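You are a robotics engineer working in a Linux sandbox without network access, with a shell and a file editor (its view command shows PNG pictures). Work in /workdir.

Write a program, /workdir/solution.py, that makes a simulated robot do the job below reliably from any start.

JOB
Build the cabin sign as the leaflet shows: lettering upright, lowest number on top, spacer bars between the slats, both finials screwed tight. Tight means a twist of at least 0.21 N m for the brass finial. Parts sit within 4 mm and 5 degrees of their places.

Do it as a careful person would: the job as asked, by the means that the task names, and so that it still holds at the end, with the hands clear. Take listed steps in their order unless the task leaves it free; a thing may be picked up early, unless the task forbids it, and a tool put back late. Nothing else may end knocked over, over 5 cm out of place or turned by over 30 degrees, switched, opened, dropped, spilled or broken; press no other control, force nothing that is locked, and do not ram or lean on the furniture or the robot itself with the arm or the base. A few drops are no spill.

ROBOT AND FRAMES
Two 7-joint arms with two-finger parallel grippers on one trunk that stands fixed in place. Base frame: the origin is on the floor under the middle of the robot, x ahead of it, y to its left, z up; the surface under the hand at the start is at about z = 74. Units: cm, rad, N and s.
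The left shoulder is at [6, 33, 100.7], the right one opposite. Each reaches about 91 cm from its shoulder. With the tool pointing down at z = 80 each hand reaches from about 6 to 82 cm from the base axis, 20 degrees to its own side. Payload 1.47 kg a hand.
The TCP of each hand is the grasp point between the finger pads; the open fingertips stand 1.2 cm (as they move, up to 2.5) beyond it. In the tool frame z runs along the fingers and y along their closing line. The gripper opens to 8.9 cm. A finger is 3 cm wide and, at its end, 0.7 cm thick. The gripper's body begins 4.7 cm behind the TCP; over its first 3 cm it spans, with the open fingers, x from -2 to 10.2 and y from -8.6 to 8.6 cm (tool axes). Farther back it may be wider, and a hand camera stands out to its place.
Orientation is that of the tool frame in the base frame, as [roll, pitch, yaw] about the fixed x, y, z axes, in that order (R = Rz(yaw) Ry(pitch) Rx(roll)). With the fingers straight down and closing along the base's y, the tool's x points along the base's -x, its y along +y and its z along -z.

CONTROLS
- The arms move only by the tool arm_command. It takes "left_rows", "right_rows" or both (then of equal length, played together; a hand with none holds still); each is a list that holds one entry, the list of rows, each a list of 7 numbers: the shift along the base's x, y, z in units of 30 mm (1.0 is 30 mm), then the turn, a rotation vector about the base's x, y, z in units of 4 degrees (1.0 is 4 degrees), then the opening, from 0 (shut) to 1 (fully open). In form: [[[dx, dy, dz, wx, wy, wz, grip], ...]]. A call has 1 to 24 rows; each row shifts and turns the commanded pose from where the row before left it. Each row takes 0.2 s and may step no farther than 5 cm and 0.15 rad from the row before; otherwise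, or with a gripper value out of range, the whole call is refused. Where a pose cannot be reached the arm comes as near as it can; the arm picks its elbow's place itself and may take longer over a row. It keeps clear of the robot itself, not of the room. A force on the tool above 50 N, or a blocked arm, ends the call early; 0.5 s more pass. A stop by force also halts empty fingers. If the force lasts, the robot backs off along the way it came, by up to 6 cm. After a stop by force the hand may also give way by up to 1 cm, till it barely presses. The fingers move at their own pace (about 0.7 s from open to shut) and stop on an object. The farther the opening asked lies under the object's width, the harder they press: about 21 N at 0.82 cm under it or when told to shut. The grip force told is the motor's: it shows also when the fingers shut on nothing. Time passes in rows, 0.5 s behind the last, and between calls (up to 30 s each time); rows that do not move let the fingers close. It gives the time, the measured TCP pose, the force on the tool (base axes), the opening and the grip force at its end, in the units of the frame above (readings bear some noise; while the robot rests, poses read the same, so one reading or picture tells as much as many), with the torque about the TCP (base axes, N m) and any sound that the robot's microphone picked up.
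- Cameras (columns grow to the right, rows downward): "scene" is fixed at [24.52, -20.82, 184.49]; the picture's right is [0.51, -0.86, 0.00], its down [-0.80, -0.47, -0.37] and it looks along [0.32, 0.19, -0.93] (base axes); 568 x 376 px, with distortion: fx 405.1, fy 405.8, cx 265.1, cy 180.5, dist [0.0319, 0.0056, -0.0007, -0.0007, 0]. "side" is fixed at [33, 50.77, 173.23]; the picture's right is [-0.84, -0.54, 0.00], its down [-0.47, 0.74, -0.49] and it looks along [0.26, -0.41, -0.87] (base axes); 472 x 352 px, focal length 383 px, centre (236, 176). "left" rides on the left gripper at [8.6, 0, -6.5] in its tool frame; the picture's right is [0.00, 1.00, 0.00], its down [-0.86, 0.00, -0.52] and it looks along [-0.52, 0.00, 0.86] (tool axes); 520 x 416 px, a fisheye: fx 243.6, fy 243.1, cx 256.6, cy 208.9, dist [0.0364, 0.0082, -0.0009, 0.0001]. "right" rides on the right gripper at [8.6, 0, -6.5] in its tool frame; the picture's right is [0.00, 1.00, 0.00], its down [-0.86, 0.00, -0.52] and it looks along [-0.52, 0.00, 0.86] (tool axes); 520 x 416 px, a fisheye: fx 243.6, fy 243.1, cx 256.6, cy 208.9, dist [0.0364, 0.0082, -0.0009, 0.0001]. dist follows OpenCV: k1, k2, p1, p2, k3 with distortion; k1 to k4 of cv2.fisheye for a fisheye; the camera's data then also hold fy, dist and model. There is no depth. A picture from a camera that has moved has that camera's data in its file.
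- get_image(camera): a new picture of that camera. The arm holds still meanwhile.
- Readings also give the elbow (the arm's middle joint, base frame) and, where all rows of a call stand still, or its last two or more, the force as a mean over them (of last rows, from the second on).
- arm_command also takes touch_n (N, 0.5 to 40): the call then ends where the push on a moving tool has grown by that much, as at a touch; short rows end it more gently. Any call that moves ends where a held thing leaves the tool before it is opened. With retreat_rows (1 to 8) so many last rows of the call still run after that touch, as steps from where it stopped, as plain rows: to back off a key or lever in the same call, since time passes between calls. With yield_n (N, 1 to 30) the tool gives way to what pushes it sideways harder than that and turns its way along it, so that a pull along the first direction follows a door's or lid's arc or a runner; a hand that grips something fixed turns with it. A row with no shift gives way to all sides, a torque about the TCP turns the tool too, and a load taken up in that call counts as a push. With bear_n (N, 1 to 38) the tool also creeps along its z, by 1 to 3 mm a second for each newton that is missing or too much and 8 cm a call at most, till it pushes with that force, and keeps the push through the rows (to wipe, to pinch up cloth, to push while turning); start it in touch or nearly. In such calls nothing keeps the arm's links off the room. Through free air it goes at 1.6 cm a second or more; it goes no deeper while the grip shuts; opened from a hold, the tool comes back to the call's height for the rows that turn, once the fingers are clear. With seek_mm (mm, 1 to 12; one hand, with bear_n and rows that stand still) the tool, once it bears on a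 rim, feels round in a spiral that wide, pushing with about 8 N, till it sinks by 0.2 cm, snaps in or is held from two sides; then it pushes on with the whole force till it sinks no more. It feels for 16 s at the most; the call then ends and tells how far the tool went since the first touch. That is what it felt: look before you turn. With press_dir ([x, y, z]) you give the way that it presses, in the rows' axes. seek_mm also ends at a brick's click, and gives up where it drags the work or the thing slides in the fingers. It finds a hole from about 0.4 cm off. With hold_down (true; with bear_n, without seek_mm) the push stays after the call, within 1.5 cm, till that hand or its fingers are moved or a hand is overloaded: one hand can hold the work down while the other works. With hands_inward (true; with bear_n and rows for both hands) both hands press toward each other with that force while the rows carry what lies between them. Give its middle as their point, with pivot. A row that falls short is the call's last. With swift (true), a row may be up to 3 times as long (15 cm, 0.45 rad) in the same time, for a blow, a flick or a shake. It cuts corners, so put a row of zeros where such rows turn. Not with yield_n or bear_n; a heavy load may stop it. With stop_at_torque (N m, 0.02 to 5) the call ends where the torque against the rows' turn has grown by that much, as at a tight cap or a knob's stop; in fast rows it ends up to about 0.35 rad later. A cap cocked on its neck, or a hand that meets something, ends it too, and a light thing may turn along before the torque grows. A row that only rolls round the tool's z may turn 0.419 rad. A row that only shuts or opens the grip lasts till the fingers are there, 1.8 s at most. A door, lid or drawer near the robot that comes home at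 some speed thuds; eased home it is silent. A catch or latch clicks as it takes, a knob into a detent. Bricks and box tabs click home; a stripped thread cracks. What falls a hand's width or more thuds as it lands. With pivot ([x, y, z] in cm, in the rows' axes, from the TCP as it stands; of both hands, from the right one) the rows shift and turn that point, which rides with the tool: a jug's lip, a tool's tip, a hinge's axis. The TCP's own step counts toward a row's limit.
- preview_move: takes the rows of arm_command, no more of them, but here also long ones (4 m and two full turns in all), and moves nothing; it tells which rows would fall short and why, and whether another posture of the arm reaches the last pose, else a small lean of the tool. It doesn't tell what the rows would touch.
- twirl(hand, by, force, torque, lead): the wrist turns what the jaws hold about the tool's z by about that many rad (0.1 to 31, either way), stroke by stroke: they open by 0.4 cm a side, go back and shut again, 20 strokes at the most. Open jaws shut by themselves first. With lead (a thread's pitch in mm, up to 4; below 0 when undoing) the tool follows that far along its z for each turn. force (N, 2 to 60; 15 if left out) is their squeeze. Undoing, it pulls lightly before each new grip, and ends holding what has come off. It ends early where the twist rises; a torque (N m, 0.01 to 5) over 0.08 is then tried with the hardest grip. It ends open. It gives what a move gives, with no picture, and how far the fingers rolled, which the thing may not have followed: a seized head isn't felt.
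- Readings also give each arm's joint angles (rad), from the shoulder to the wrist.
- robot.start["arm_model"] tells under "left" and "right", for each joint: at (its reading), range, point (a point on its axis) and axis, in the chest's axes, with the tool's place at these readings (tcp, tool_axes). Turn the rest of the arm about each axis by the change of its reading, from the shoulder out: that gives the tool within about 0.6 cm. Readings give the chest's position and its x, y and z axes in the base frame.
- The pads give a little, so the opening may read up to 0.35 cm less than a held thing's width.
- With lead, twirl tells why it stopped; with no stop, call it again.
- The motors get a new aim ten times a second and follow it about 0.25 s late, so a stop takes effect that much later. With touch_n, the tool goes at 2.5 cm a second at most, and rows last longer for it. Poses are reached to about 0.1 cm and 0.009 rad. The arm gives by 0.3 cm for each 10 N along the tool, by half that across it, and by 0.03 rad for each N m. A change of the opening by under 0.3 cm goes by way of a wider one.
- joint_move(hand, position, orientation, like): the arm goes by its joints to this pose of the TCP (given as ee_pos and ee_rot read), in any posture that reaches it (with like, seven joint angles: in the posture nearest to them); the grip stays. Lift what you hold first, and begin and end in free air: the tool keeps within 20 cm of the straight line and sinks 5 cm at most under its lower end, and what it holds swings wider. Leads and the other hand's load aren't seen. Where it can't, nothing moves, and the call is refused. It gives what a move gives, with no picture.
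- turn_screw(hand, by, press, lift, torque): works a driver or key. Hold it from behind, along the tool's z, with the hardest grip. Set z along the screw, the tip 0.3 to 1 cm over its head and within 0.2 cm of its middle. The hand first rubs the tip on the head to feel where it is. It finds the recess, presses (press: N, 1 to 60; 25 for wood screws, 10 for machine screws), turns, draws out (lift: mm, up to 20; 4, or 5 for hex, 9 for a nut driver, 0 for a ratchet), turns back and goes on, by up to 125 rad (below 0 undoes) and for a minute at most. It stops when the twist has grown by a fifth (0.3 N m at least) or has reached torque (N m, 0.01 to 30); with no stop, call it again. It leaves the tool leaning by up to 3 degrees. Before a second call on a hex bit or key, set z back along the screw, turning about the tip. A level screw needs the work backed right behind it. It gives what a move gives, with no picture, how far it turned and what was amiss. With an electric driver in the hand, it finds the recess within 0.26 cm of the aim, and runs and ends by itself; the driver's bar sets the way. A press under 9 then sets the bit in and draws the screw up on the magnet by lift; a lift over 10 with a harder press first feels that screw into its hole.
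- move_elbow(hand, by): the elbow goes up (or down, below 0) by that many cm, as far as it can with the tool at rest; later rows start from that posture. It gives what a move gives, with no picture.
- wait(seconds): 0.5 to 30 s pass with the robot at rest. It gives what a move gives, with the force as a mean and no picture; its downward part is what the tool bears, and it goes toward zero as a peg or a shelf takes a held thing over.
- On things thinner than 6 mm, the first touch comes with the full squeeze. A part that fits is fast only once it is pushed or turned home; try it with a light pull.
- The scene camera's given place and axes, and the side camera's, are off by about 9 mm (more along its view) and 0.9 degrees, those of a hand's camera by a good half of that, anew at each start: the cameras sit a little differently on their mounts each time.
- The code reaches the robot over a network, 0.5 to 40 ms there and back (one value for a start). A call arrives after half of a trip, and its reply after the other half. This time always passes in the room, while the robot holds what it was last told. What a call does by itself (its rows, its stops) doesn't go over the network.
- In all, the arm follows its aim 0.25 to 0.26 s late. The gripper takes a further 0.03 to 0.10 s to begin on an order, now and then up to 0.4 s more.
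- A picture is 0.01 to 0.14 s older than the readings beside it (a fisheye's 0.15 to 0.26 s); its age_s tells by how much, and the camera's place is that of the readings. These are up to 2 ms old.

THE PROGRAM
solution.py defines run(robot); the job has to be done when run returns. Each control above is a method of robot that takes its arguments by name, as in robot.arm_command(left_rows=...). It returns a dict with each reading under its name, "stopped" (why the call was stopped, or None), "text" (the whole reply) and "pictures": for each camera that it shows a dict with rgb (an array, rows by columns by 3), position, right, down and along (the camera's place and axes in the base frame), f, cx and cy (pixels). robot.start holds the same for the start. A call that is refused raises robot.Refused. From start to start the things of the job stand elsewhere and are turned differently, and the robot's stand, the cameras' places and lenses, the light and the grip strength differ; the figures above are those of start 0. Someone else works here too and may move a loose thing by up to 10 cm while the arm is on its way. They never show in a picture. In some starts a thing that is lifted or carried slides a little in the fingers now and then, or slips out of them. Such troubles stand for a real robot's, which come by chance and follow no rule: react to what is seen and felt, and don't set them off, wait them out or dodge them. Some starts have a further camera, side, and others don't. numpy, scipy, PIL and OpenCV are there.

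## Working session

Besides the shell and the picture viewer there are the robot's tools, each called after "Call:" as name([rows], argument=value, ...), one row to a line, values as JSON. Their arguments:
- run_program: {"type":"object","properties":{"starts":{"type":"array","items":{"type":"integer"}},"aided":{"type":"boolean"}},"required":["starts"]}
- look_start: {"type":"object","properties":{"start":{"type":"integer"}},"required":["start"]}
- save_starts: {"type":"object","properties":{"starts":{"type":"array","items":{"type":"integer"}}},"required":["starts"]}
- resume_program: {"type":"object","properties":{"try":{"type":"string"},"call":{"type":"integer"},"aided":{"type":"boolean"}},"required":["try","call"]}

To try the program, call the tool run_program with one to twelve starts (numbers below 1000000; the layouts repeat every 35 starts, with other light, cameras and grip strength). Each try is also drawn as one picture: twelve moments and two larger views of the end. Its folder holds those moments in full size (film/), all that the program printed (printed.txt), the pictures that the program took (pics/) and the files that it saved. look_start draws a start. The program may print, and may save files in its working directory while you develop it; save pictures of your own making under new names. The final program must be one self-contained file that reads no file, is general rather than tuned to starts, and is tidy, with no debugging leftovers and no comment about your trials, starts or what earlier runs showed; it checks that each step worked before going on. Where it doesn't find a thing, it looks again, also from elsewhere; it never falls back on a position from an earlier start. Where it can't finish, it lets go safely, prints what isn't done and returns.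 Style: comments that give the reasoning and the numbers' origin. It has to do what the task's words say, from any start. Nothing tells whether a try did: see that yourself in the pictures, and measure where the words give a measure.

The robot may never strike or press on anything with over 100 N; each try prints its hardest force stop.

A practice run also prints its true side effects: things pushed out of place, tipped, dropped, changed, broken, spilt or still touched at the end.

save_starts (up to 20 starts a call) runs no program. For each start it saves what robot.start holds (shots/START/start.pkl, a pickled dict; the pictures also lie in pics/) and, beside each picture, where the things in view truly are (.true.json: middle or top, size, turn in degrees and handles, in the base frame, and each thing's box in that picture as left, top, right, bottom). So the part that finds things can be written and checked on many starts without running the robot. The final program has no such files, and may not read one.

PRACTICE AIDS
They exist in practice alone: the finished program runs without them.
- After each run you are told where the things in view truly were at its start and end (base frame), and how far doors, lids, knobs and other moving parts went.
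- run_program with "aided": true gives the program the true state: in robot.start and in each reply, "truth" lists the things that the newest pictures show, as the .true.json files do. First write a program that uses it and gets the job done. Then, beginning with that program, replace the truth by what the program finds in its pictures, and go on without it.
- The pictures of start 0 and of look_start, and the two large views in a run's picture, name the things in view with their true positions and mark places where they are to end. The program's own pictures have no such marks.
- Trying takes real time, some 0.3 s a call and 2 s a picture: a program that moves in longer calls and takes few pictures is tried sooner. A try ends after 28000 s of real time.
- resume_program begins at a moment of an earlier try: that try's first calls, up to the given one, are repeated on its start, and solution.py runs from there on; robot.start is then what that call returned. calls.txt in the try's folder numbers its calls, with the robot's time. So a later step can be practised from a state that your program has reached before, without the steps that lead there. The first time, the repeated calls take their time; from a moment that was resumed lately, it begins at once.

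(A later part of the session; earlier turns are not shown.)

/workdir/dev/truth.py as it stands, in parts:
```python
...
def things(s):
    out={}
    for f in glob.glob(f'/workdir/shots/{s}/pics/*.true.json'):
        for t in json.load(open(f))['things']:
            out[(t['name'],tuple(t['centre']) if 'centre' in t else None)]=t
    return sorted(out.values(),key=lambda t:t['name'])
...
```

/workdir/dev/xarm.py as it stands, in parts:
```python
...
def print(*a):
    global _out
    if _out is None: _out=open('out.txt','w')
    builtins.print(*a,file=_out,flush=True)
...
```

```bash
cd /workdir && cat src/j_grasp.py src/k_hands.py; cat dev/rec.py dev/logs.py dev/fake.py dev/off.py dev/mont.py; head -20 dev/xarm.py
```

```text
# --------------------------------------------------------------------------------------
# Ways to hold each part.
# --------------------------------------------------------------------------------------
TIP_ROOM = 0.25  # the fingertips stop this short of what a part lies on
# The hand as balls (middle, radius), to tell quickly which two holds go together.
HAND_BALLS = np.array([(0, 0, 0.8, 2.1), (0, 0, -2, 2.5), (0, 3, -6.5, 3.3), (0, -3, -6.5, 3.3),
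                       (0, 2, -11, 4.6), (0, -2, -11, 4.6), (0, 0, -17, 7), (0, 0, -25, 12),
                       (9.4, 0, -7.9, 3.0)])


def bar_holds(kind):
    """Holds across a bar, leaning along it: TCP, approach, closing line, width and cost."""
    shape = SHAPES[kind]
    long, post = shape.long_axis, kind == "post"
    for face in (side * axis for axis in (X, Y, Z) if axis @ long == 0 for side in (1, -1)):
        closing = np.cross(face, long)
        width, height = 2 * shape.half @ np.abs(closing), shape.half @ np.abs(face)
        for lean, along in itertools.product(np.arange(-60, 61, 15) * DEG,
                                             (-4, -1, 2, 5) if post else (-8, -3, 0, 3, 8)):
            approach = -np.cos(lean) * face - np.sin(lean) * long
            # The fingers' lowest corner covers both sides of a post's groove, and stays
            # above the clips that the slats stand in.
            corner = max(TIP_ROOM - height, height - (3.0 if post else 2.1))
            back = (corner + TIP * np.cos(lean) + FINGER_HALF_WIDTH * abs(np.sin(lean)))
            middle = (corner + height) / 2
            point = along * long + middle * face - approach * (back - middle) / np.cos(lean)
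            if post or abs(lean) < 0.8:
                yield point, approach, closing, width, lean ** 2 * (0.7 if post else 3) + (along / 8) ** 2
        for lean in np.arange(-30, 31, 15)[:5 * post] * DEG:
            approach = -np.cos(lean) * long - np.sin(lean) * face
            yield (POST_HEIGHT / 2 - 0.5) * long + approach * -0.5, approach, closing, width, 2 * lean ** 2


def finial_holds():
    """By the ball: along the axis, as the thread needs it, or aslant, to stand it up first."""
    for bearing, lean in itertools.product(np.arange(0, 360, 30) * DEG, np.arange(0, 91, 15) * DEG):
        approach = -np.cos(lean) * Z - np.sin(lean) * heading(bearing)
        yield -0.6 * approach, approach, heading(bearing + np.pi / 2), 2 * BALL_RADIUS, lean ** 2


class Holds:
    """All holds of a kind of part, as tool poses in the part's frame."""

    def __init__(self, kind):
        holds, points = [], skin_of(kind, 1.3)
        for point, approach, closing, width, cost in finial_holds() if kind == "finial" else bar_holds(kind):
            for side in (1, -1):
                T = pose(point, axes(approach, side * np.cross(closing, approach)))
                if Boxes(hand_boxes(tenth(width))[8:]).distance(carry(inv(T), points)).min() > 0.6:
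                    holds.append((T, width, cost))
        self.T, self.width, self.cost = map(np.array, zip(*holds))

    def beside(self, tool):
        """Which holds leave room for another hand with this pose in the part's frame."""
        middles, radii = HAND_BALLS[:, :3], HAND_BALLS[:, 3]
        own = middles @ self.T[:, :3, :3].transpose(0, 2, 1) + self.T[:, None, :3, 3]
        gaps = norm(own[:, :, None] - carry(tool, middles)) - radii[:, None] - radii
        return gaps.min((1, 2)) > 0.3


holds_of = functools.lru_cache(None)(Holds)


def square_up(thing):
    """Closing pads centre a part and turn two of its faces flat against them."""
    T = thing.local
    if thing.kind != "finial":
        pinched = max((side * axis for axis in T[:3, :3].T for side in (1, -1)), key=Y.dot)
        turn = np.cross(pinched, Y)
        T = pose(1.2 * Z, rot(unit(turn) * np.arcsin(norm(turn)))) @ pose(-1.2 * Z) @ T
    thing.local = shifted(T, -T[1, 3] * Y)


class Place:
    """Where a part is to go: its pose, from how high it comes straight down, and at what height
    above its seat it enters the joint."""

    def __init__(self, T, hover, entry=0.0, cost=0.0):
        self.T, self.hover, self.entry, self.cost = T, hover, entry, cost


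# --------------------------------------------------------------------------------------
# Picking up, handing over and setting down.
# --------------------------------------------------------------------------------------
STAND_OFF = 7.0  # a hand comes straight in from this far, and has its last look from there
TOUCH = 3.5  # N; six times the noise of the force reading
HANDOVER_COST = 2.5  # as against the costs of holds, which stay under 2 while they are sound


class Hands(Lookout):
    @staticmethod
    def strokes(arm, near, far):
        """Postures at both ends of straight moves, and which moves the arm can make at ease."""
        good = near[:, 2, 2] < 0.5
        q = np.zeros((2, len(near), 7))
        if good.any():
            q[0, good], first = arm.chain.solve(near[good])
            q[1, good], second = arm.chain.solve(far[good], q[0, good])
            good[good] = first & second
        # A large change in a joint means that the stroke passes close by a singular posture.
        good &= (arm.chain.room(q).min(0) > 0.1) & (np.abs(q[0] - q[1]).max(1) < 1.1)
        return q.transpose(1, 0, 2), good & (q[:, :, 3].min(0) > 0.62)

    def endings(self, arm, thing, tools, widths, places):
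        """The ways to set a thing down with these holds: (cost, hold's index, place, postures)."""
        obstacles, found = self.obstacles([thing]), {}
        for place in places:
            near = place.T @ tools
            postures, good = self.strokes(arm, near, pose(place.hover * Z) @ near)
            if thing.kind == "finial" and place.entry:
                good &= near[:, 2, 2] < -0.998
            for k in np.flatnonzero(good & (near[:, 2, 2] < -0.3)):
                cost = place.cost + 0.15 / arm.chain.room(postures[k]).min() + 0.5 * (1 + near[k, 2, 2])
                if cost < found.get(k, [np.inf])[0]:
                    room = arm.clearance(np.linspace(*postures[k], 4), obstacles, widths[k] + 1.2)
                    if room.min() > 0.1:
                        found[k] = cost, k, place, postures[k]
        return list(found.values())

    def ending(self, thing, places):
        """How the hand that holds a thing can set it down as it is: (place, postures), or None."""
        ways = self.endings(thing.holder, thing, inv(thing.local)[None], [thing.holder.gap], places)
        return ways[0][2:] if ways else None

    def prospects(self, thing, places):
        """For each arm and hold, the cost of getting the thing to one of the places from there,
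        with up to two handovers."""
        holds = holds_of(thing.kind)
        costs = {arm: np.full(len(holds.T), np.inf) for arm in self.arms}
        for arm in self.arms:
            for cost, k, _, _ in self.endings(arm, thing, holds.T, holds.width, places):
                costs[arm][k] = cost + holds.cost[k]
        if thing.kind != "finial":
            together = np.array([holds.beside(T) for T in holds.T])
            for arm in self.arms * 2:
                onward = np.where(together, costs[arm.other], np.inf).min(1)
                costs[arm] = np.minimum(costs[arm], onward + holds.cost + HANDOVER_COST)
        return costs

    def beginning(self, thing, costs):
        """The cheapest way to take hold of a thing: arm, tool pose in the thing's frame, width,
        opening and postures. A bar that lies too far out to be gripped squarely is gripped
        askew; the closing fingers swing it round."""
        holds, options = holds_of(thing.kind), []
        lying = abs(thing.T[2, :3] @ thing.shape.long_axis) < 0.3 and thing.kind != "finial"
        for arm, askew in itertools.product(self.arms, (0, 12, -12, 25, -25, 38, -38) if lying else [0]):
            near = thing.T @ holds.T
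            pads = near[:, :3, 3] + 1.2 * near[:, :3, 2]
            near[:, :3, :3] = rot(askew * DEG * Z) @ near[:, :3, :3]
            near[:, :3, 3] = pads - 1.2 * near[:, :3, 2]
            keep = np.flatnonzero(np.isfinite(costs[arm]) & (near[:, 2, 2] < -0.4))
            postures, good = self.strokes(arm, near[keep], pose(STAND_OFF * Z) @ near[keep])
            options += [(costs[arm][k] + abs(askew) / 4 + 0.15 / arm.chain.room(q).min() + 0.5 * near[k, 2, 2],
                         arm, near[k], holds.width[k], askew, q) for k, q in zip(keep[good], postures[good])]
        obstacles, best = self.obstacles([thing]), (np.inf,)
        for cost, arm, tool, width, askew, postures in sorted(options, key=operator.itemgetter(0)):
            across = (width + 2 * FINGER_HALF_WIDTH * abs(np.sin(askew * DEG))) / np.cos(askew * DEG)
            for play, penalty in ((1.8, 0), (1.2, 0.4), (0.7, 1.5)):
                gap = min(across + play, FULL_GAP)
                if cost + penalty < best[0] and arm.clearance(np.linspace(*postures, 3), obstacles, gap).min() > 0.12:
                    best = cost + penalty, arm, inv(thing.T) @ tool, width, gap, postures
        return best[1:]

    def grip(self, arm, thing, hold, width):
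        """Feels its way onto a thing, shuts the fingers and checks what is between them."""
        goal, start = thing.T @ hold, arm.aim
        arm.line(goal, pace=0.5, touch_n=TOUCH)
        if apart(arm.tool, goal)[0] < 0.4:
            gap = arm.gap
            arm.fingers(0)
            if -0.5 < arm.gap - width < 0.25:  # the pads give by up to 0.35 cm
                return
            arm.fingers(gap)
        arm.line(start)
        raise Trouble(f"the {arm.side} hand did not get hold of the {thing}")

    def pick(self, thing, arm, hold, width, gap, postures):
        before = thing.T
        self.travel(arm, shifted(before @ hold, STAND_OFF * Z), postures[1], postures)
        if arm.clearance(arm.q, self.obstacles(), FULL_GAP)[0] > 0.5:
            arm.fingers(FULL_GAP)
        # Someone may have moved it while the arm was on its way.
        there = track(thing, [self.look(arm)], self.things)
        shift, turn = apart(thing.T, before)
        if not there or shift > 1 or (turn > 0.15 and thing.kind != "finial"):
            raise Trouble(f"the {thing} is not where it was")
        arm.fingers(gap)
        arm.correct(shifted(thing.T @ hold, STAND_OFF * Z))
        self.grip(arm, thing, hold, width)
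        thing.pass_to(arm)
        square_up(thing)
        arm.glide(shifted(arm.aim, STAND_OFF * Z), pace=0.8)

    def meeting(self, thing, costs):
        """Where two hands can both hold a thing: the taker's hold, the thing's pose, and the
        postures of giver and taker."""
        giver, holds = thing.holder, holds_of(thing.kind)
        taker, given, obstacles = giver.other, inv(thing.local), self.obstacles()
        poses = np.tile(np.eye(4), (1500, 1, 1))
        poses[:, :3, :3] = Rotation.random(len(poses), random_state=0).as_matrix()
        # Well over the table and no higher than need be, in case the thing slips.
        front = self.middle[0] + TABLE_FRONT
        poses[:, :3, 3] = RANDOM.uniform((front + 12, -18, TABLE_Z + 14), (68, 18, TABLE_Z + 38), (len(poses), 3))
        fitting = np.flatnonzero(holds.beside(given) & np.isfinite(costs[taker]))
        for k in sorted(fitting, key=costs[taker].item)[:12]:
            (giving, one), (taking, other) = (self.strokes(arm, poses @ T, poses @ T @ pose(-STAND_OFF * Z))
                                              for arm, T in ((giver, given), (taker, holds.T[k])))
            ease = np.minimum(giver.chain.room(giving), taker.chain.room(taking)).min(1)
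            cost = 0.5 / np.maximum(ease, 0.01) + 0.1 * poses[:, 2, 3] + 0.2 * norm(giving[:, 0] - giver.q)
            for n in sorted(np.flatnonzero(one & other), key=cost.item)[:80]:
                if (giver.clearance(giving[n, 0], obstacles, FULL_GAP, giver.load())[0] > 2.5
                        and giver.clearance(giving[n, 1], obstacles, FULL_GAP)[0] > 2
                        and taker.clearance(taking[n], obstacles, FULL_GAP).min() > 2
                        and taker.clearance(taking[n], Boxes(giver.boxes(giving[n, 0], giver.gap + 1.8)),
                                            holds.width[k] + 1.8).min() > 0.5):
                    return k, poses[n], giving[n], taking[n]
        raise NoWay(f"the hands cannot pass the {thing} to each other")

    def hand_over(self, thing, costs):
        giver, holds = thing.holder, holds_of(thing.kind)
        taker = giver.other
        k, T, giving, taking = self.meeting(thing, costs)
        self.travel(giver, T @ inv(thing.local), giving[0], giving)
        self.travel(taker, T @ holds.T[k] @ pose(-STAND_OFF * Z), taking[1])
        taker.fingers(FULL_GAP)
        before = thing.local
        self.check_hold(thing, [self.look(giver), self.look(taker)])
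        shift, turn = apart(before, thing.local)
        if shift > 1 or turn > 0.15:
            return  # it is held differently than was thought, so another meeting is needed
        taker.fingers(holds.width[k] + 1.8)
        taker.correct(thing.T @ holds.T[k] @ pose(-STAND_OFF * Z))
        self.grip(taker, thing, holds.T[k], holds.width[k])
        thing.pass_to(taker)
        square_up(thing)
        giver.fingers(giver.gap + 1.8)
        giver.glide(giver.aim @ pose(-STAND_OFF * Z), pace=1.5)

    def check_hold(self, thing, views):
        """Measures how a thing sits in the fingers."""
        square_up(thing)
        if not track(thing, views, self.things):
            raise Trouble(f"the {thing} is not in the hand as it was")
        orient(thing, views, self.things)

    def let_go(self, thing, rise):
        arm = thing.holder
        thing.pass_to(None)
        arm.fingers(arm.gap + 1.2)
        arm.glide(shifted(arm.aim, rise * Z), pace=1.5)

    def set_down(self, thing, place, postures):
        """Lowers a thing until the table or a board bears it."""
        arm = thing.holder
        goal = place.T @ inv(thing.local)
        self.travel(arm, shifted(goal, place.hover * Z), postures[1], postures)
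        if not arm.line(shifted(goal, 0.5 * Z), pace=0.5, touch_n=TOUCH):
            arm.line(shifted(goal, -0.3 * Z), pace=0.1, touch_n=TOUCH)
        arm.feel_hold()
        self.let_go(thing, place.hover)
        thing.local, thing.level = place.T, True
        if not track(thing, [self.look(arm)], self.things):
            self.seek(thing)

    def bring(self, thing, places, finish):
        """Gets a thing into a hand that can take it to one of the places, and calls finish."""
        for _ in range(6):
            way = thing.holder and self.ending(thing, places)
            if way:
                return finish(thing, *way)
            if not thing.holder and not thing.sure:
                self.study(thing)
            costs = self.prospects(thing, places)
            if thing.holder:
                self.hand_over(thing, costs)
                continue
            plan = self.beginning(thing, costs)
            if not plan:
                raise NoWay(f"no hand can take the {thing} to its place")
            self.pick(thing, *plan)
        raise NoWay(f"the {thing} does not come into a hand the right way")

# ---- DEV ONLY: recorder ----
import pickle as _pickle, time as _time
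class Recorder:
    def __init__(s,robot):
        s._r=robot; s.start=robot.start; s.Refused=robot.Refused; s._f=open('log.pkl','wb'); s.n=0
        s._w('start',{},robot.start,0)
    def _w(s,*a):
        _pickle.dump(a,s._f); s._f.flush()
    def note(s,tag,val=None): s._w('note',{'tag':tag},val,0)
    def __getattr__(s,name):
        f=getattr(s._r,name)
        def g(**kw):
            t=_time.time()
            try: d=f(**kw)
            except s.Refused as e:
                s._w(name,kw,{'refused':str(e)},_time.time()-t); raise
            s.n+=1
            s._w(name,kw,d,_time.time()-t); return d
        return g
import pickle,glob
def folder(run,start=None):
    return glob.glob(f'/workdir/runs/{int(run):03d}_start{"*" if start is None else start}')[0]
def load(run,start=None):
    f=open(folder(run,start)+'/log.pkl','rb'); out=[]
    while True:
        try: out.append(pickle.load(f))
        except Exception: return out
def pics(run,start=None):
    out={};tag=None;last=None;n=0
    for name,kw,d,t in load(run,start):
        if name=='note': tag=kw['tag']
        elif name=='get_image':
            out[tag or 'p%d'%n]=(kw['camera'],d['pictures'][kw['camera']],last); tag=None; n+=1
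        elif 'left_ee_pos' in d: last=d
    return out
# kinematic stand-in for the robot (dev only)
import pickle as _pk
from truth import things as TT
class Fake:
    class Refused(Exception): pass
    def __init__(s,k):
        s.start=_pk.load(open(f'/workdir/shots/{k}/start.pkl','rb')); s.start['truth']=TT(k); s.d=dict(s.start); s.n=0
    def joint_move(s,hand,position,orientation,like):
        s.n+=1; s.d.update({hand+'_ee_pos':position,hand+'_ee_rot':orientation,hand+'_joint angles':like}); return dict(s.d,pictures={})
    def wait(s,seconds): return dict(s.d,pictures={})
    def get_image(s,camera): return dict(s.d,pictures={})
    def arm_command(s,left_rows=None,right_rows=None,**kw):
        for hand,rows in(('left',left_rows),('right',right_rows)):
            if not rows: continue
            T=pose(s.d[hand+'_ee_pos'],Rotation.from_euler('xyz',s.d[hand+'_ee_rot']).as_matrix()); q=np.array(s.d[hand+'_joint angles'])
            ch=Chain(s.start['arm_model'][hand],pose(s.start['chest position']))
            for r in rows[0]:
                T=pose(T[:3,3]+3*np.array(r[:3]),rot(np.array(r[3:6])*4*DEG)@T[:3,:3]); q=ch.solve(T,q)[0][0]
            s.d.update({hand+'_ee_pos':T[:3,3],hand+'_ee_rot':Rotation.from_matrix(T[:3,:3]).as_euler('xyz'),hand+'_joint angles':q})
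        return dict(s.d,pictures={})
# offline helpers: rebuild Views from a log
import sys,glob,time,pickle; sys.path.insert(0,'/workdir/dev')
for f in sorted(glob.glob('/workdir/src/*.py')): exec(compile(open(f).read(),f,'exec'))
from logs import *; from mont import *
from PIL import Image
np.set_printoptions(precision=2,suppress=True,linewidth=200)
DEBUG=[]
KIND={'sign plinth':'plinth','top rail':'rail','spacer bar':'spacer','brass finial':'finial','slat board':'slat board','spacer board':'spacer board','grooved post':'post'}
def kind_of(t): return KIND.get(t['name'],t['name'].split()[0] if 'name slat' in t['name'] else None)
def replay(run,s=None,only=None):
    L=load(run,s)
    class R: start=L[0][2]
    cell=Cell(R); views=[]; truth={}; n=0
    for name,kw,d,t in L:
        if name=='note' or 'refused' in d: continue
        for th in d.get('truth',[]): truth[(th['name'],tuple(th['centre']))]=th
        if name=='get_image':
            if kw['camera'] in('left','right'):
                if only is None or n in only: views.append(View(getattr(cell,kw['camera']),d['pictures'][kw['camera']]))
                n+=1
        else:
            for a in cell.arms: a.read(d)
    return cell,views,[t for t in truth.values() if kind_of(t)]
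def centre(th):
    return carry(th.T,[0,0,{'finial':2.1-BALL_HEIGHT,'slat board':1.1,'spacer board':.4}.get(th.kind,0)])
def overlay(v,things,sc=2,classes=False):
    im=v.image.clip(0,255).astype(np.uint8)
    if classes:
        cols=dict(table=(120,120,120),wood=(255,120,0),board=(110,50,20),pine=(255,220,120),cream=(255,255,255),brass=(255,255,0),red=(255,0,0),green=(0,255,0),blue=(60,60,255),black=(160,0,160))
        im=sum(v.chance[k][...,None]*np.array(c) for k,c in cols.items()).astype(np.uint8)
    m=cv2.resize(v.free,v.camera.size)<60; im[m]=im[m]*.7+np.array([0,40,60])
    im=cv2.resize(im,None,fx=sc,fy=sc,interpolation=cv2.INTER_CUBIC)
    for t in things:
        tr=Trace(v,t,[o for o in things if o is not t])
        for u,r in zip(tr.uv,tr.rim): cv2.circle(im,tuple(np.round(((u+.5)*sc-.5)*16).astype(int).tolist()),12,(0,255,0) if r else (0,255,255),-1,cv2.LINE_AA,4)
    return Image.fromarray(im)
import sys
from PIL import Image, ImageDraw
def mont(files,out,cols=3,scale=1.0,labels=None):
    ims=[Image.open(f).convert('RGB') if isinstance(f,str) else f for f in files]
    ims=[i.resize((int(i.width*scale),int(i.height*scale)),Image.LANCZOS) for i in ims]
    w=max(i.width for i in ims);h=max(i.height for i in ims)
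    rows=(len(ims)+cols-1)//cols
    M=Image.new('RGB',(w*cols,h*rows))
    for k,i in enumerate(ims):
        M.paste(i,((k%cols)*w,(k//cols)*h))
        l=labels[k] if labels else (files[k][-40:] if isinstance(files[k],str) else str(k))
        ImageDraw.Draw(M).text(((k%cols)*w+3,(k//cols)*h+3),l,fill=(255,255,0))
    M.save(out)
if __name__=='__main__':
    mont(sys.argv[4:],sys.argv[1],int(sys.argv[2]),float(sys.argv[3]))
np.set_printoptions(precision=3,suppress=True,linewidth=200)
MOUNT=pose([8.6,0,-6.5],np.column_stack([[0,1,0],[-.856,0,-.517],[-.517,0,.856]]))
class XArm:
    def __init__(s,robot,side):
        s.r=robot; s.side=side; st=robot.start
        s.ch=Chain(st['arm_model'][side],pose(st['chest position'],np.array(st['chest axes']).T))
        s.read(st); s.C=s.T.copy(); s.g=1.0
    def read(s,d):
        s.d=d; s.T=pose(d[s.side+'_ee_pos'],Rotation.from_euler('xyz',d[s.side+'_ee_rot']).as_matrix()); s.q=np.array(d[s.side+'_joint angles'])
        s.F=np.array(d[s.side+'_contact_force']); s.M=np.array(d[s.side+'_moment']); s.gap=d[s.side+'_finger_gap']
    def move(s,T=None,g=None,v=4.0,w=0.14,still=0,**kw):
        T=s.C if T is None else T
        if g is not None: s.g=g
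        dp=T[:3,3]-s.C[:3,3]; rv=rotvec(T[:3,:3]@s.C[:3,:3].T)
        n=max(1,int(np.ceil(max(norm(dp)/v,norm(rv)/w))))
        rows=[[*(dp/n/3),*(np.degrees(rv)/n/4),s.g]]*n+[[0]*6+[s.g]]*still
        rows=[[float(a) for a in r] for r in rows]
        for i in range(0,len(rows),24):
            d=s.r.arm_command(**{s.side+'_rows':[rows[i:i+24]]},**kw); s.read(d)
            if d['stopped']:
```

View /workdir/start0/pics/000_scene.png

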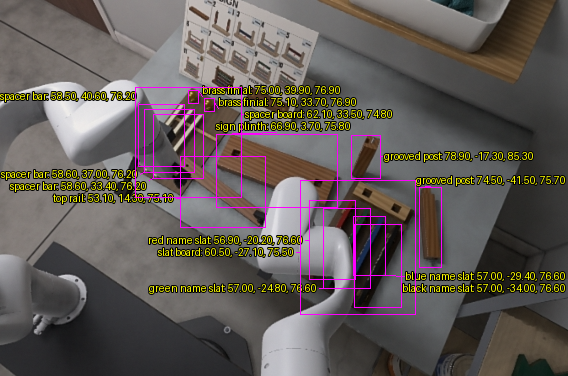

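```bash
cd /workdir && cat dev/truth.py && cat dev/det.py && cat > tmp/lay.py <<'E'
import sys; sys.path.insert(0,'/workdir/dev')
from truth import things
import numpy as np
for t in things(1): print(t)
for s in range(35):
    T=things(s)
    def g(n): return ' '.join('(%.0f,%.0f,%.0f|%s)'%(*t['centre'],int(t.get('turn',t.get('turn_deg',t.get('yaw',0))) or 0)) for t in T if t['name']==n)
    print(s,'P',g('sign plinth'),'post',g('grooved post'),'rail',g('top rail'),'fin',g('brass finial'))
E
python3 tmp/lay.py | cut -c1-330; ls runs runs/007_start0
```

```text
import json,glob
def things(s):
    out={}
    for f in glob.glob(f'/workdir/shots/{s}/pics/*.true.json'):
        for t in json.load(open(f))['things']:
            out[(t['name'],tuple(t['centre']) if 'centre' in t else None)]=t
    return sorted(out.values(),key=lambda t:t['name'])
if __name__=='__main__':
    import sys
    for s in sys.argv[1:]:
        print('--',s)
        for t in things(s):
            print('  ',*[v for k,v in t.items() if k!='box'])
exec(open('/workdir/dev/off.py').read())
def detect(cell,views):
    known=[]
    area=lambda p:(p[:,0]>20)&(p[:,0]<82)&(abs(p[:,1])<62)
    for k in('slat board','spacer board'):
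        known.append(find(k,views,known,area))
    cell.furnish(known[0].T,known[1].T); m=cell.middle
    fur=Boxes(cell.room[-1:])
    area=lambda p:(p[:,0]>m[0]-27)&(p[:,0]<m[0]+48)&(abs(p[:,1]-m[1])<64)&(fur.distance(p)>-.5)
    known.append(find('plinth',views,known,area))
    fit(known,views,known,(10,7,4,3,2),calibrate=True)
    for k in ['red','green','blue','finial','finial','spacer','spacer','spacer','rail','post','post','black']:
        t=find(k,views,known,area)
        if t: known.append(t)
    fit(known,views,known,(3,2),calibrate=True)
    for t in list(known):
        sp=support(t,best_views(t.T,views),known)
        if sp<.6:
            rest=[o for o in known if o is not t]; n=find(t.kind,views,rest,area)
            if n and trial(n.kind,n.T,best_views(n.T,views),rest)[0]>trial(t.kind,t.T,best_views(t.T,views),rest)[0]: t.local=n.T; t.level=n.level
    fit(known,views,known,(3,2,1.5),calibrate=True)
    return known
def check(known,truth,views):
    out=[]
    for t in truth:
        k=kind_of(t); c=[th for th in known if th.kind==k]
        if not c: out.append(f'{k}:MISSING'); continue
        th=min(c,key=lambda th:norm(centre(th)-t['centre'])); e=norm(centre(th)-t['centre']); sp=support(th,views,known)
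        if e>.3 or sp<.45: out.append(f'{k}:{e:.2f}/{sp:.2f}')
    return out
if __name__=='__main__':
    run=int(sys.argv[1])
    for s in sys.argv[2:]:
        cell,views,truth=replay(run,s); t0=time.time(); DEBUG.clear()
        try: known=detect(cell,views)
        except Exception as e: print(s,'EXC',repr(e),DEBUG[-1]); continue
        print(s,round(time.time()-t0),*check(known,truth,views),flush=True)
        for t in known:
            if t.kind=='post': print('    ',t.T[2,:3],*groove_signs(t,views,known),t.level)
        pickle.dump(([(t.kind,t.T) for t in known],[a.camera.fix for a in cell.arms],list(DEBUG)),open(f'/workdir/tmp/det{run}_{s}.pkl','wb'))
        if len(sys.argv)==3:
            for d in DEBUG: print(*d)
            mont([overlay(v,known,1) for v in views],'/workdir/tmp/a.png',4,1)
{'name': 'black name slat', 'centre': [57.9, -44.3, 75.8], 'size': [24.3, 1.2, 3.6], 'yaw': -171.0, 'tilt': 0, 'foot_top_z': [74.0, 77.6], 'box': [-9, 163, 45, 255]}
{'name': 'blue name slat', 'centre': [47.3, -35.0, 76.6], 'size': [24.3, 1.2, 3.6], 'yaw': -180.0, 'tilt': 0, 'foot_top_z': [74.8, 78.4], 'box': [-10, 110, 51, 225]}
{'name': 'brass finial', 'centre': [62.8, 35.4, 76.9], 'size': [2.9, 2.9, 4.2], 'yaw': 91.0, 'tilt': 0, 'foot_top_z': [74.8, 79.0], 'box': [334, 228, 351, 249]}
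{'name': 'brass finial', 'centre': [62.9, 29.2, 76.9], 'size': [2.9, 2.9, 4.2], 'yaw': 91.0, 'tilt': 0, 'foot_top_z': [74.8, 79.0], 'box': [305, 230, 321, 250]}
{'name': 'green name slat', 'centre': [47.3, -30.4, 76.6], 'size': [24.3, 1.2, 3.6], 'yaw': -180.0, 'tilt': 0, 'foot_top_z': [74.8, 78.4], 'box': [2, 107, 64, 226]}
{'name': 'grooved post', 'centre': [68.2, -12.9, 75.7], 'size': [3.4, 3.4, 22.6], 'yaw': -70.0, 'tilt': 90, 'foot_top_z': [74.0, 77.4], 'box': [91, 213, 147, 285]}
{'name': 'grooved post', 'centre': [72.9, -36.8, 75.8], 'size': [3.4, 3.4, 22.6], 'yaw': 26.0, 'tilt': 90, 'foot_top_z': [74.0, 77.6], 'box': [36, 242, 84, 281]}
{'name': 'red name slat', 'centre': [47.3, -25.8, 76.6], 'size': [24.3, 1.2, 3.6], 'yaw': -180.0, 'tilt': 0, 'foot_top_z': [74.8, 78.4], 'box': [15, 104, 79, 226]}
{'name': 'sign plinth', 'centre': [48.1, 5.2, 75.8], 'size': [34.0, 11.0, 3.6], 'yaw': -25.0, 'tilt': 0, 'foot_top_z': [74.0, 77.6], 'box': [134, 54, 253, 254]}
{'name': 'slat board', 'centre': [50.8, -32.7, 75.5], 'size': [19.0, 33.0, 3.0], 'yaw': -90.0, 'tilt': 0, 'foot_top_z': [74.0, 77.0], 'box': [-13, 95, 98, 248]}
{'name': 'spacer bar', 'centre': [46.4, 35.0, 76.2], 'size': [24.3, 1.2, 1.2], 'yaw': -179.0, 'tilt': 0, 'foot_top_z': [75.6, 76.8], 'box': [335, 85, 379, 221]}
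{'name': 'spacer bar', 'centre': [46.3, 32.4, 76.2], 'size': [24.3, 1.2, 1.2], 'yaw': -179.0, 'tilt': 0, 'foot_top_z': [75.6, 76.8], 'box': [324, 84, 362, 221]}
{'name': 'spacer bar', 'centre': [46.4, 28.8, 76.2], 'size': [24.3, 1.2, 1.2], 'yaw': -179.0, 'tilt': 0, 'foot_top_z': [75.6, 76.8], 'box': [307, 83, 338, 221]}
{'name': 'spacer board', 'centre': [49.9, 28.9, 74.8], 'size': [19.0, 33.0, 1.6], 'yaw': -89.0, 'tilt': 0, 'foot_top_z': [74.0, 75.6], 'box': [263, 75, 388, 248]}
{'name': 'top rail', 'centre': [50.0, 23.1, 76.2], 'size': [31.0, 4.2, 1.2], 'yaw': -179.0, 'tilt': 0, 'foot_top_z': [75.6, 76.8], 'box': [271, 82, 308, 251]}
0 P (67,4,76|-80) post (79,-17,85|101) (74,-42,76|-62) rail (53,14,75|85) fin (75,40,77|91) (75,34,77|91)
1 P (48,5,76|-25) post (68,-13,76|-70) (73,-37,76|26) rail (50,23,76|-179) fin (63,35,77|91) (63,29,77|91)
2 P (51,6,76|33) post (47,-43,76|95) (71,-4,76|61) rail (52,28,76|-177) fin (65,42,77|-143) (66,34,77|26)
3 P (32,-7,76|-98) post (60,-32,76|3) (56,-10,76|86) rail (41,18,76|-179) fin (55,31,77|119) (54,24,77|91)
4 P (57,-6,76|-173) post (32,-13,76|-110) (63,-27,76|9) rail (42,28,76|-180) fin (54,41,77|-46) (55,34,77|90)
5 P (64,-2,76|3) post (80,-23,76|175) (66,-38,76|-74) rail (61,32,76|-180) fin (74,44,77|90) (74,38,77|90)
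6 P (63,8,76|73) post (42,-5,85|-86) (79,-25,76|-165) rail (42,17,76|-102) fin (68,45,77|73) (69,38,77|90)
7 P (60,1,76|-83) post (83,-10,76|-1) (71,-42,76|-67) rail (76,2,75|86) fin (74,40,77|92) (75,35,77|-50)
8 P (61,-10,76|-1) post (86,-26,76|12) (57,-23,76|-99) rail (60,19,76|-179) fin (73,31,77|91) (73,25,77|91)
9 P (58,-1,76|-91) post (83,-1,76|134) (83,-11,76|-149) rail (56,23,76|178) fin (71,36,77|-165) (69,28,77|88)
10 P (55,3,76|-68) post (87,-34,76|85) (78,-22,76|37) rail (55,28,76|-180) fin (68,40,77|90) (68,34,77|90)
11 P (65,4,76|-92) post (54,-8,76|3) (79,-19,76|4) rail (61,28,76|178) fin (76,41,77|-151) (75,34,77|88)
12 P (67,7,76|82) post (81,9,76|28) (66,-34,76|81) rail (62,55,75|167) fin (75,44,77|89) (75,38,77|89)
13 P (69,7,76|5) post (61,-10,76|99) (76,-22,76|-170) rail (56,34,76|-179) fin (69,46,77|91) (68,39,77|16)
14 P (70,11,76|-4) post (76,-9,76|-127) (77,0,76|-117) rail (55,38,76|177) fin (68,50,77|87) (68,43,77|87)
15 P (57,-0,76|-92) post (78,-39,76|-38) (75,-18,76|-159) rail (44,10,76|-97) fin (69,34,77|90) (69,28,77|90)
16 P (65,6,76|179) post (53,-41,76|-126) (53,-43,79|-126) rail (52,23,75|-22) fin (69,44,77|90) (68,39,77|101)
17 P (50,10,76|15) post (56,-9,76|-69) (50,-38,76|125) rail (46,34,76|-7) fin (65,44,77|84) (65,38,77|84)
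18 P (48,4,76|-1) post (28,-12,76|61) (58,-33,76|180) rail (42,28,76|175) fin (57,38,77|-72) (55,33,77|85)
19 P (53,-8,76|54) post (67,-52,76|-111) (68,-22,76|68) rail (54,18,76|173) fin (68,28,77|83) (68,23,77|-8)
20 P (41,-6,76|-103) post (41,-50,76|80) (63,-12,76|166) rail (56,-2,75|88) fin (54,32,77|-14) (53,24,77|89)
21 P (70,8,76|-86) post (67,-38,76|110) (84,-10,76|109) rail (61,33,76|178) fin (74,45,77|88) (74,39,77|88)
22 P (50,4,76|81) post (77,-15,76|-148) (82,-41,76|163) rail (61,29,76|174) fin (75,40,77|84) (74,34,77|84)
23 P (52,9,76|20) post (60,-36,76|111) (72,-0,76|-41) rail (51,34,76|-180) fin (64,46,77|90) (64,40,77|90)
24 P (59,4,76|-155) post (58,-40,76|81) (81,-12,76|-142) rail (62,28,76|177) fin (75,40,77|87) (75,33,77|87)
25 P (51,-8,76|-146) post (36,-56,76|-38) (47,-48,85|110) rail (53,13,76|8) fin (66,28,77|-156) (64,23,77|91)
26 P (58,14,76|-16) post (56,-4,76|71) (83,-8,76|-119) rail (60,33,76|-175) fin (73,47,77|178) (73,40,77|95)
27 P (34,-3,76|-99) post (65,-49,76|-56) (63,-11,76|-135) rail (47,41,75|2) fin (58,34,77|88) (58,28,77|-109)
28 P (40,7,76|171) post (46,-9,76|68) (32,-42,76|111) rail (42,28,76|-174) fin (53,41,77|96) (54,35,77|96)
29 P (59,0,76|-48) post (65,-42,76|68) (84,-32,76|-156) rail (63,28,76|-175) fin (74,41,77|95) (75,35,77|95)
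30 P (55,9,76|63) post (72,-34,85|8) (79,-32,76|169) rail (62,33,76|-178) fin (74,46,77|92) (74,40,77|92)
31 P (48,7,76|-171) post (42,-14,76|38) (70,-23,76|20) rail (51,23,76|175) fin (65,34,77|85) (65,28,77|85)
32 P (61,7,76|-160) post (48,-13,76|105) (54,-43,76|129) rail (62,28,76|-176) fin (74,41,77|94) (75,35,77|94)
33 P (68,15,76|68) post (82,-27,76|-27) (52,-5,76|79) rail (61,38,76|-180) fin (76,51,77|23) (74,43,77|90)
34 P (46,7,76|79) post (76,-4,85|157) (73,5,76|-114) rail (55,34,76|178) fin (69,46,77|88) (69,40,77|88)
runs:
003_start3
004_start6
005_start6
006_start6
007_start0
007_start1
007_start13
007_start16
007_start19
007_start2
007_start25
007_start26
007_start30
007_start34
007_start7
007_start9

runs/007_start0:
calls.txt
film
film.png
log.pkl
pics
printed.txt
solution.py
```

```bash
cd /workdir && python3 - <<'E'
import sys; sys.path.insert(0,'dev')
from truth import things
import collections
c=collections.Counter(t['name'] for s in range(35) for t in things(s)); print(c)
E
python3 dev/mont.py tmp/a.png 3 0.9 shots/12/pics/*scene.png shots/27/pics/*scene.png shots/13/pics/*scene.png shots/6/pics/*scene.png shots/14/pics/*scene.png shots/33/pics/*scene.png; cat runs/007_start1/calls.txt | head -8; cat runs/007_start1/printed.txt | tail -5
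```

```text
Counter({'spacer bar': 105, 'brass finial': 70, 'grooved post': 70, 'black name slat': 35, 'blue name slat': 35, 'green name slat': 35, 'red name slat': 35, 'sign plinth': 35, 'top rail': 35, 'slat board': 34, 'spacer board': 34, 'cabin sign leaflet': 12})
1 1.0 s arm_command
2 5.6 s joint_move
3 6.6 s wait
4 6.7 s get_image
5 11.2 s joint_move
6 12.3 s wait
7 12.3 s get_image
8 14.2 s joint_move
```

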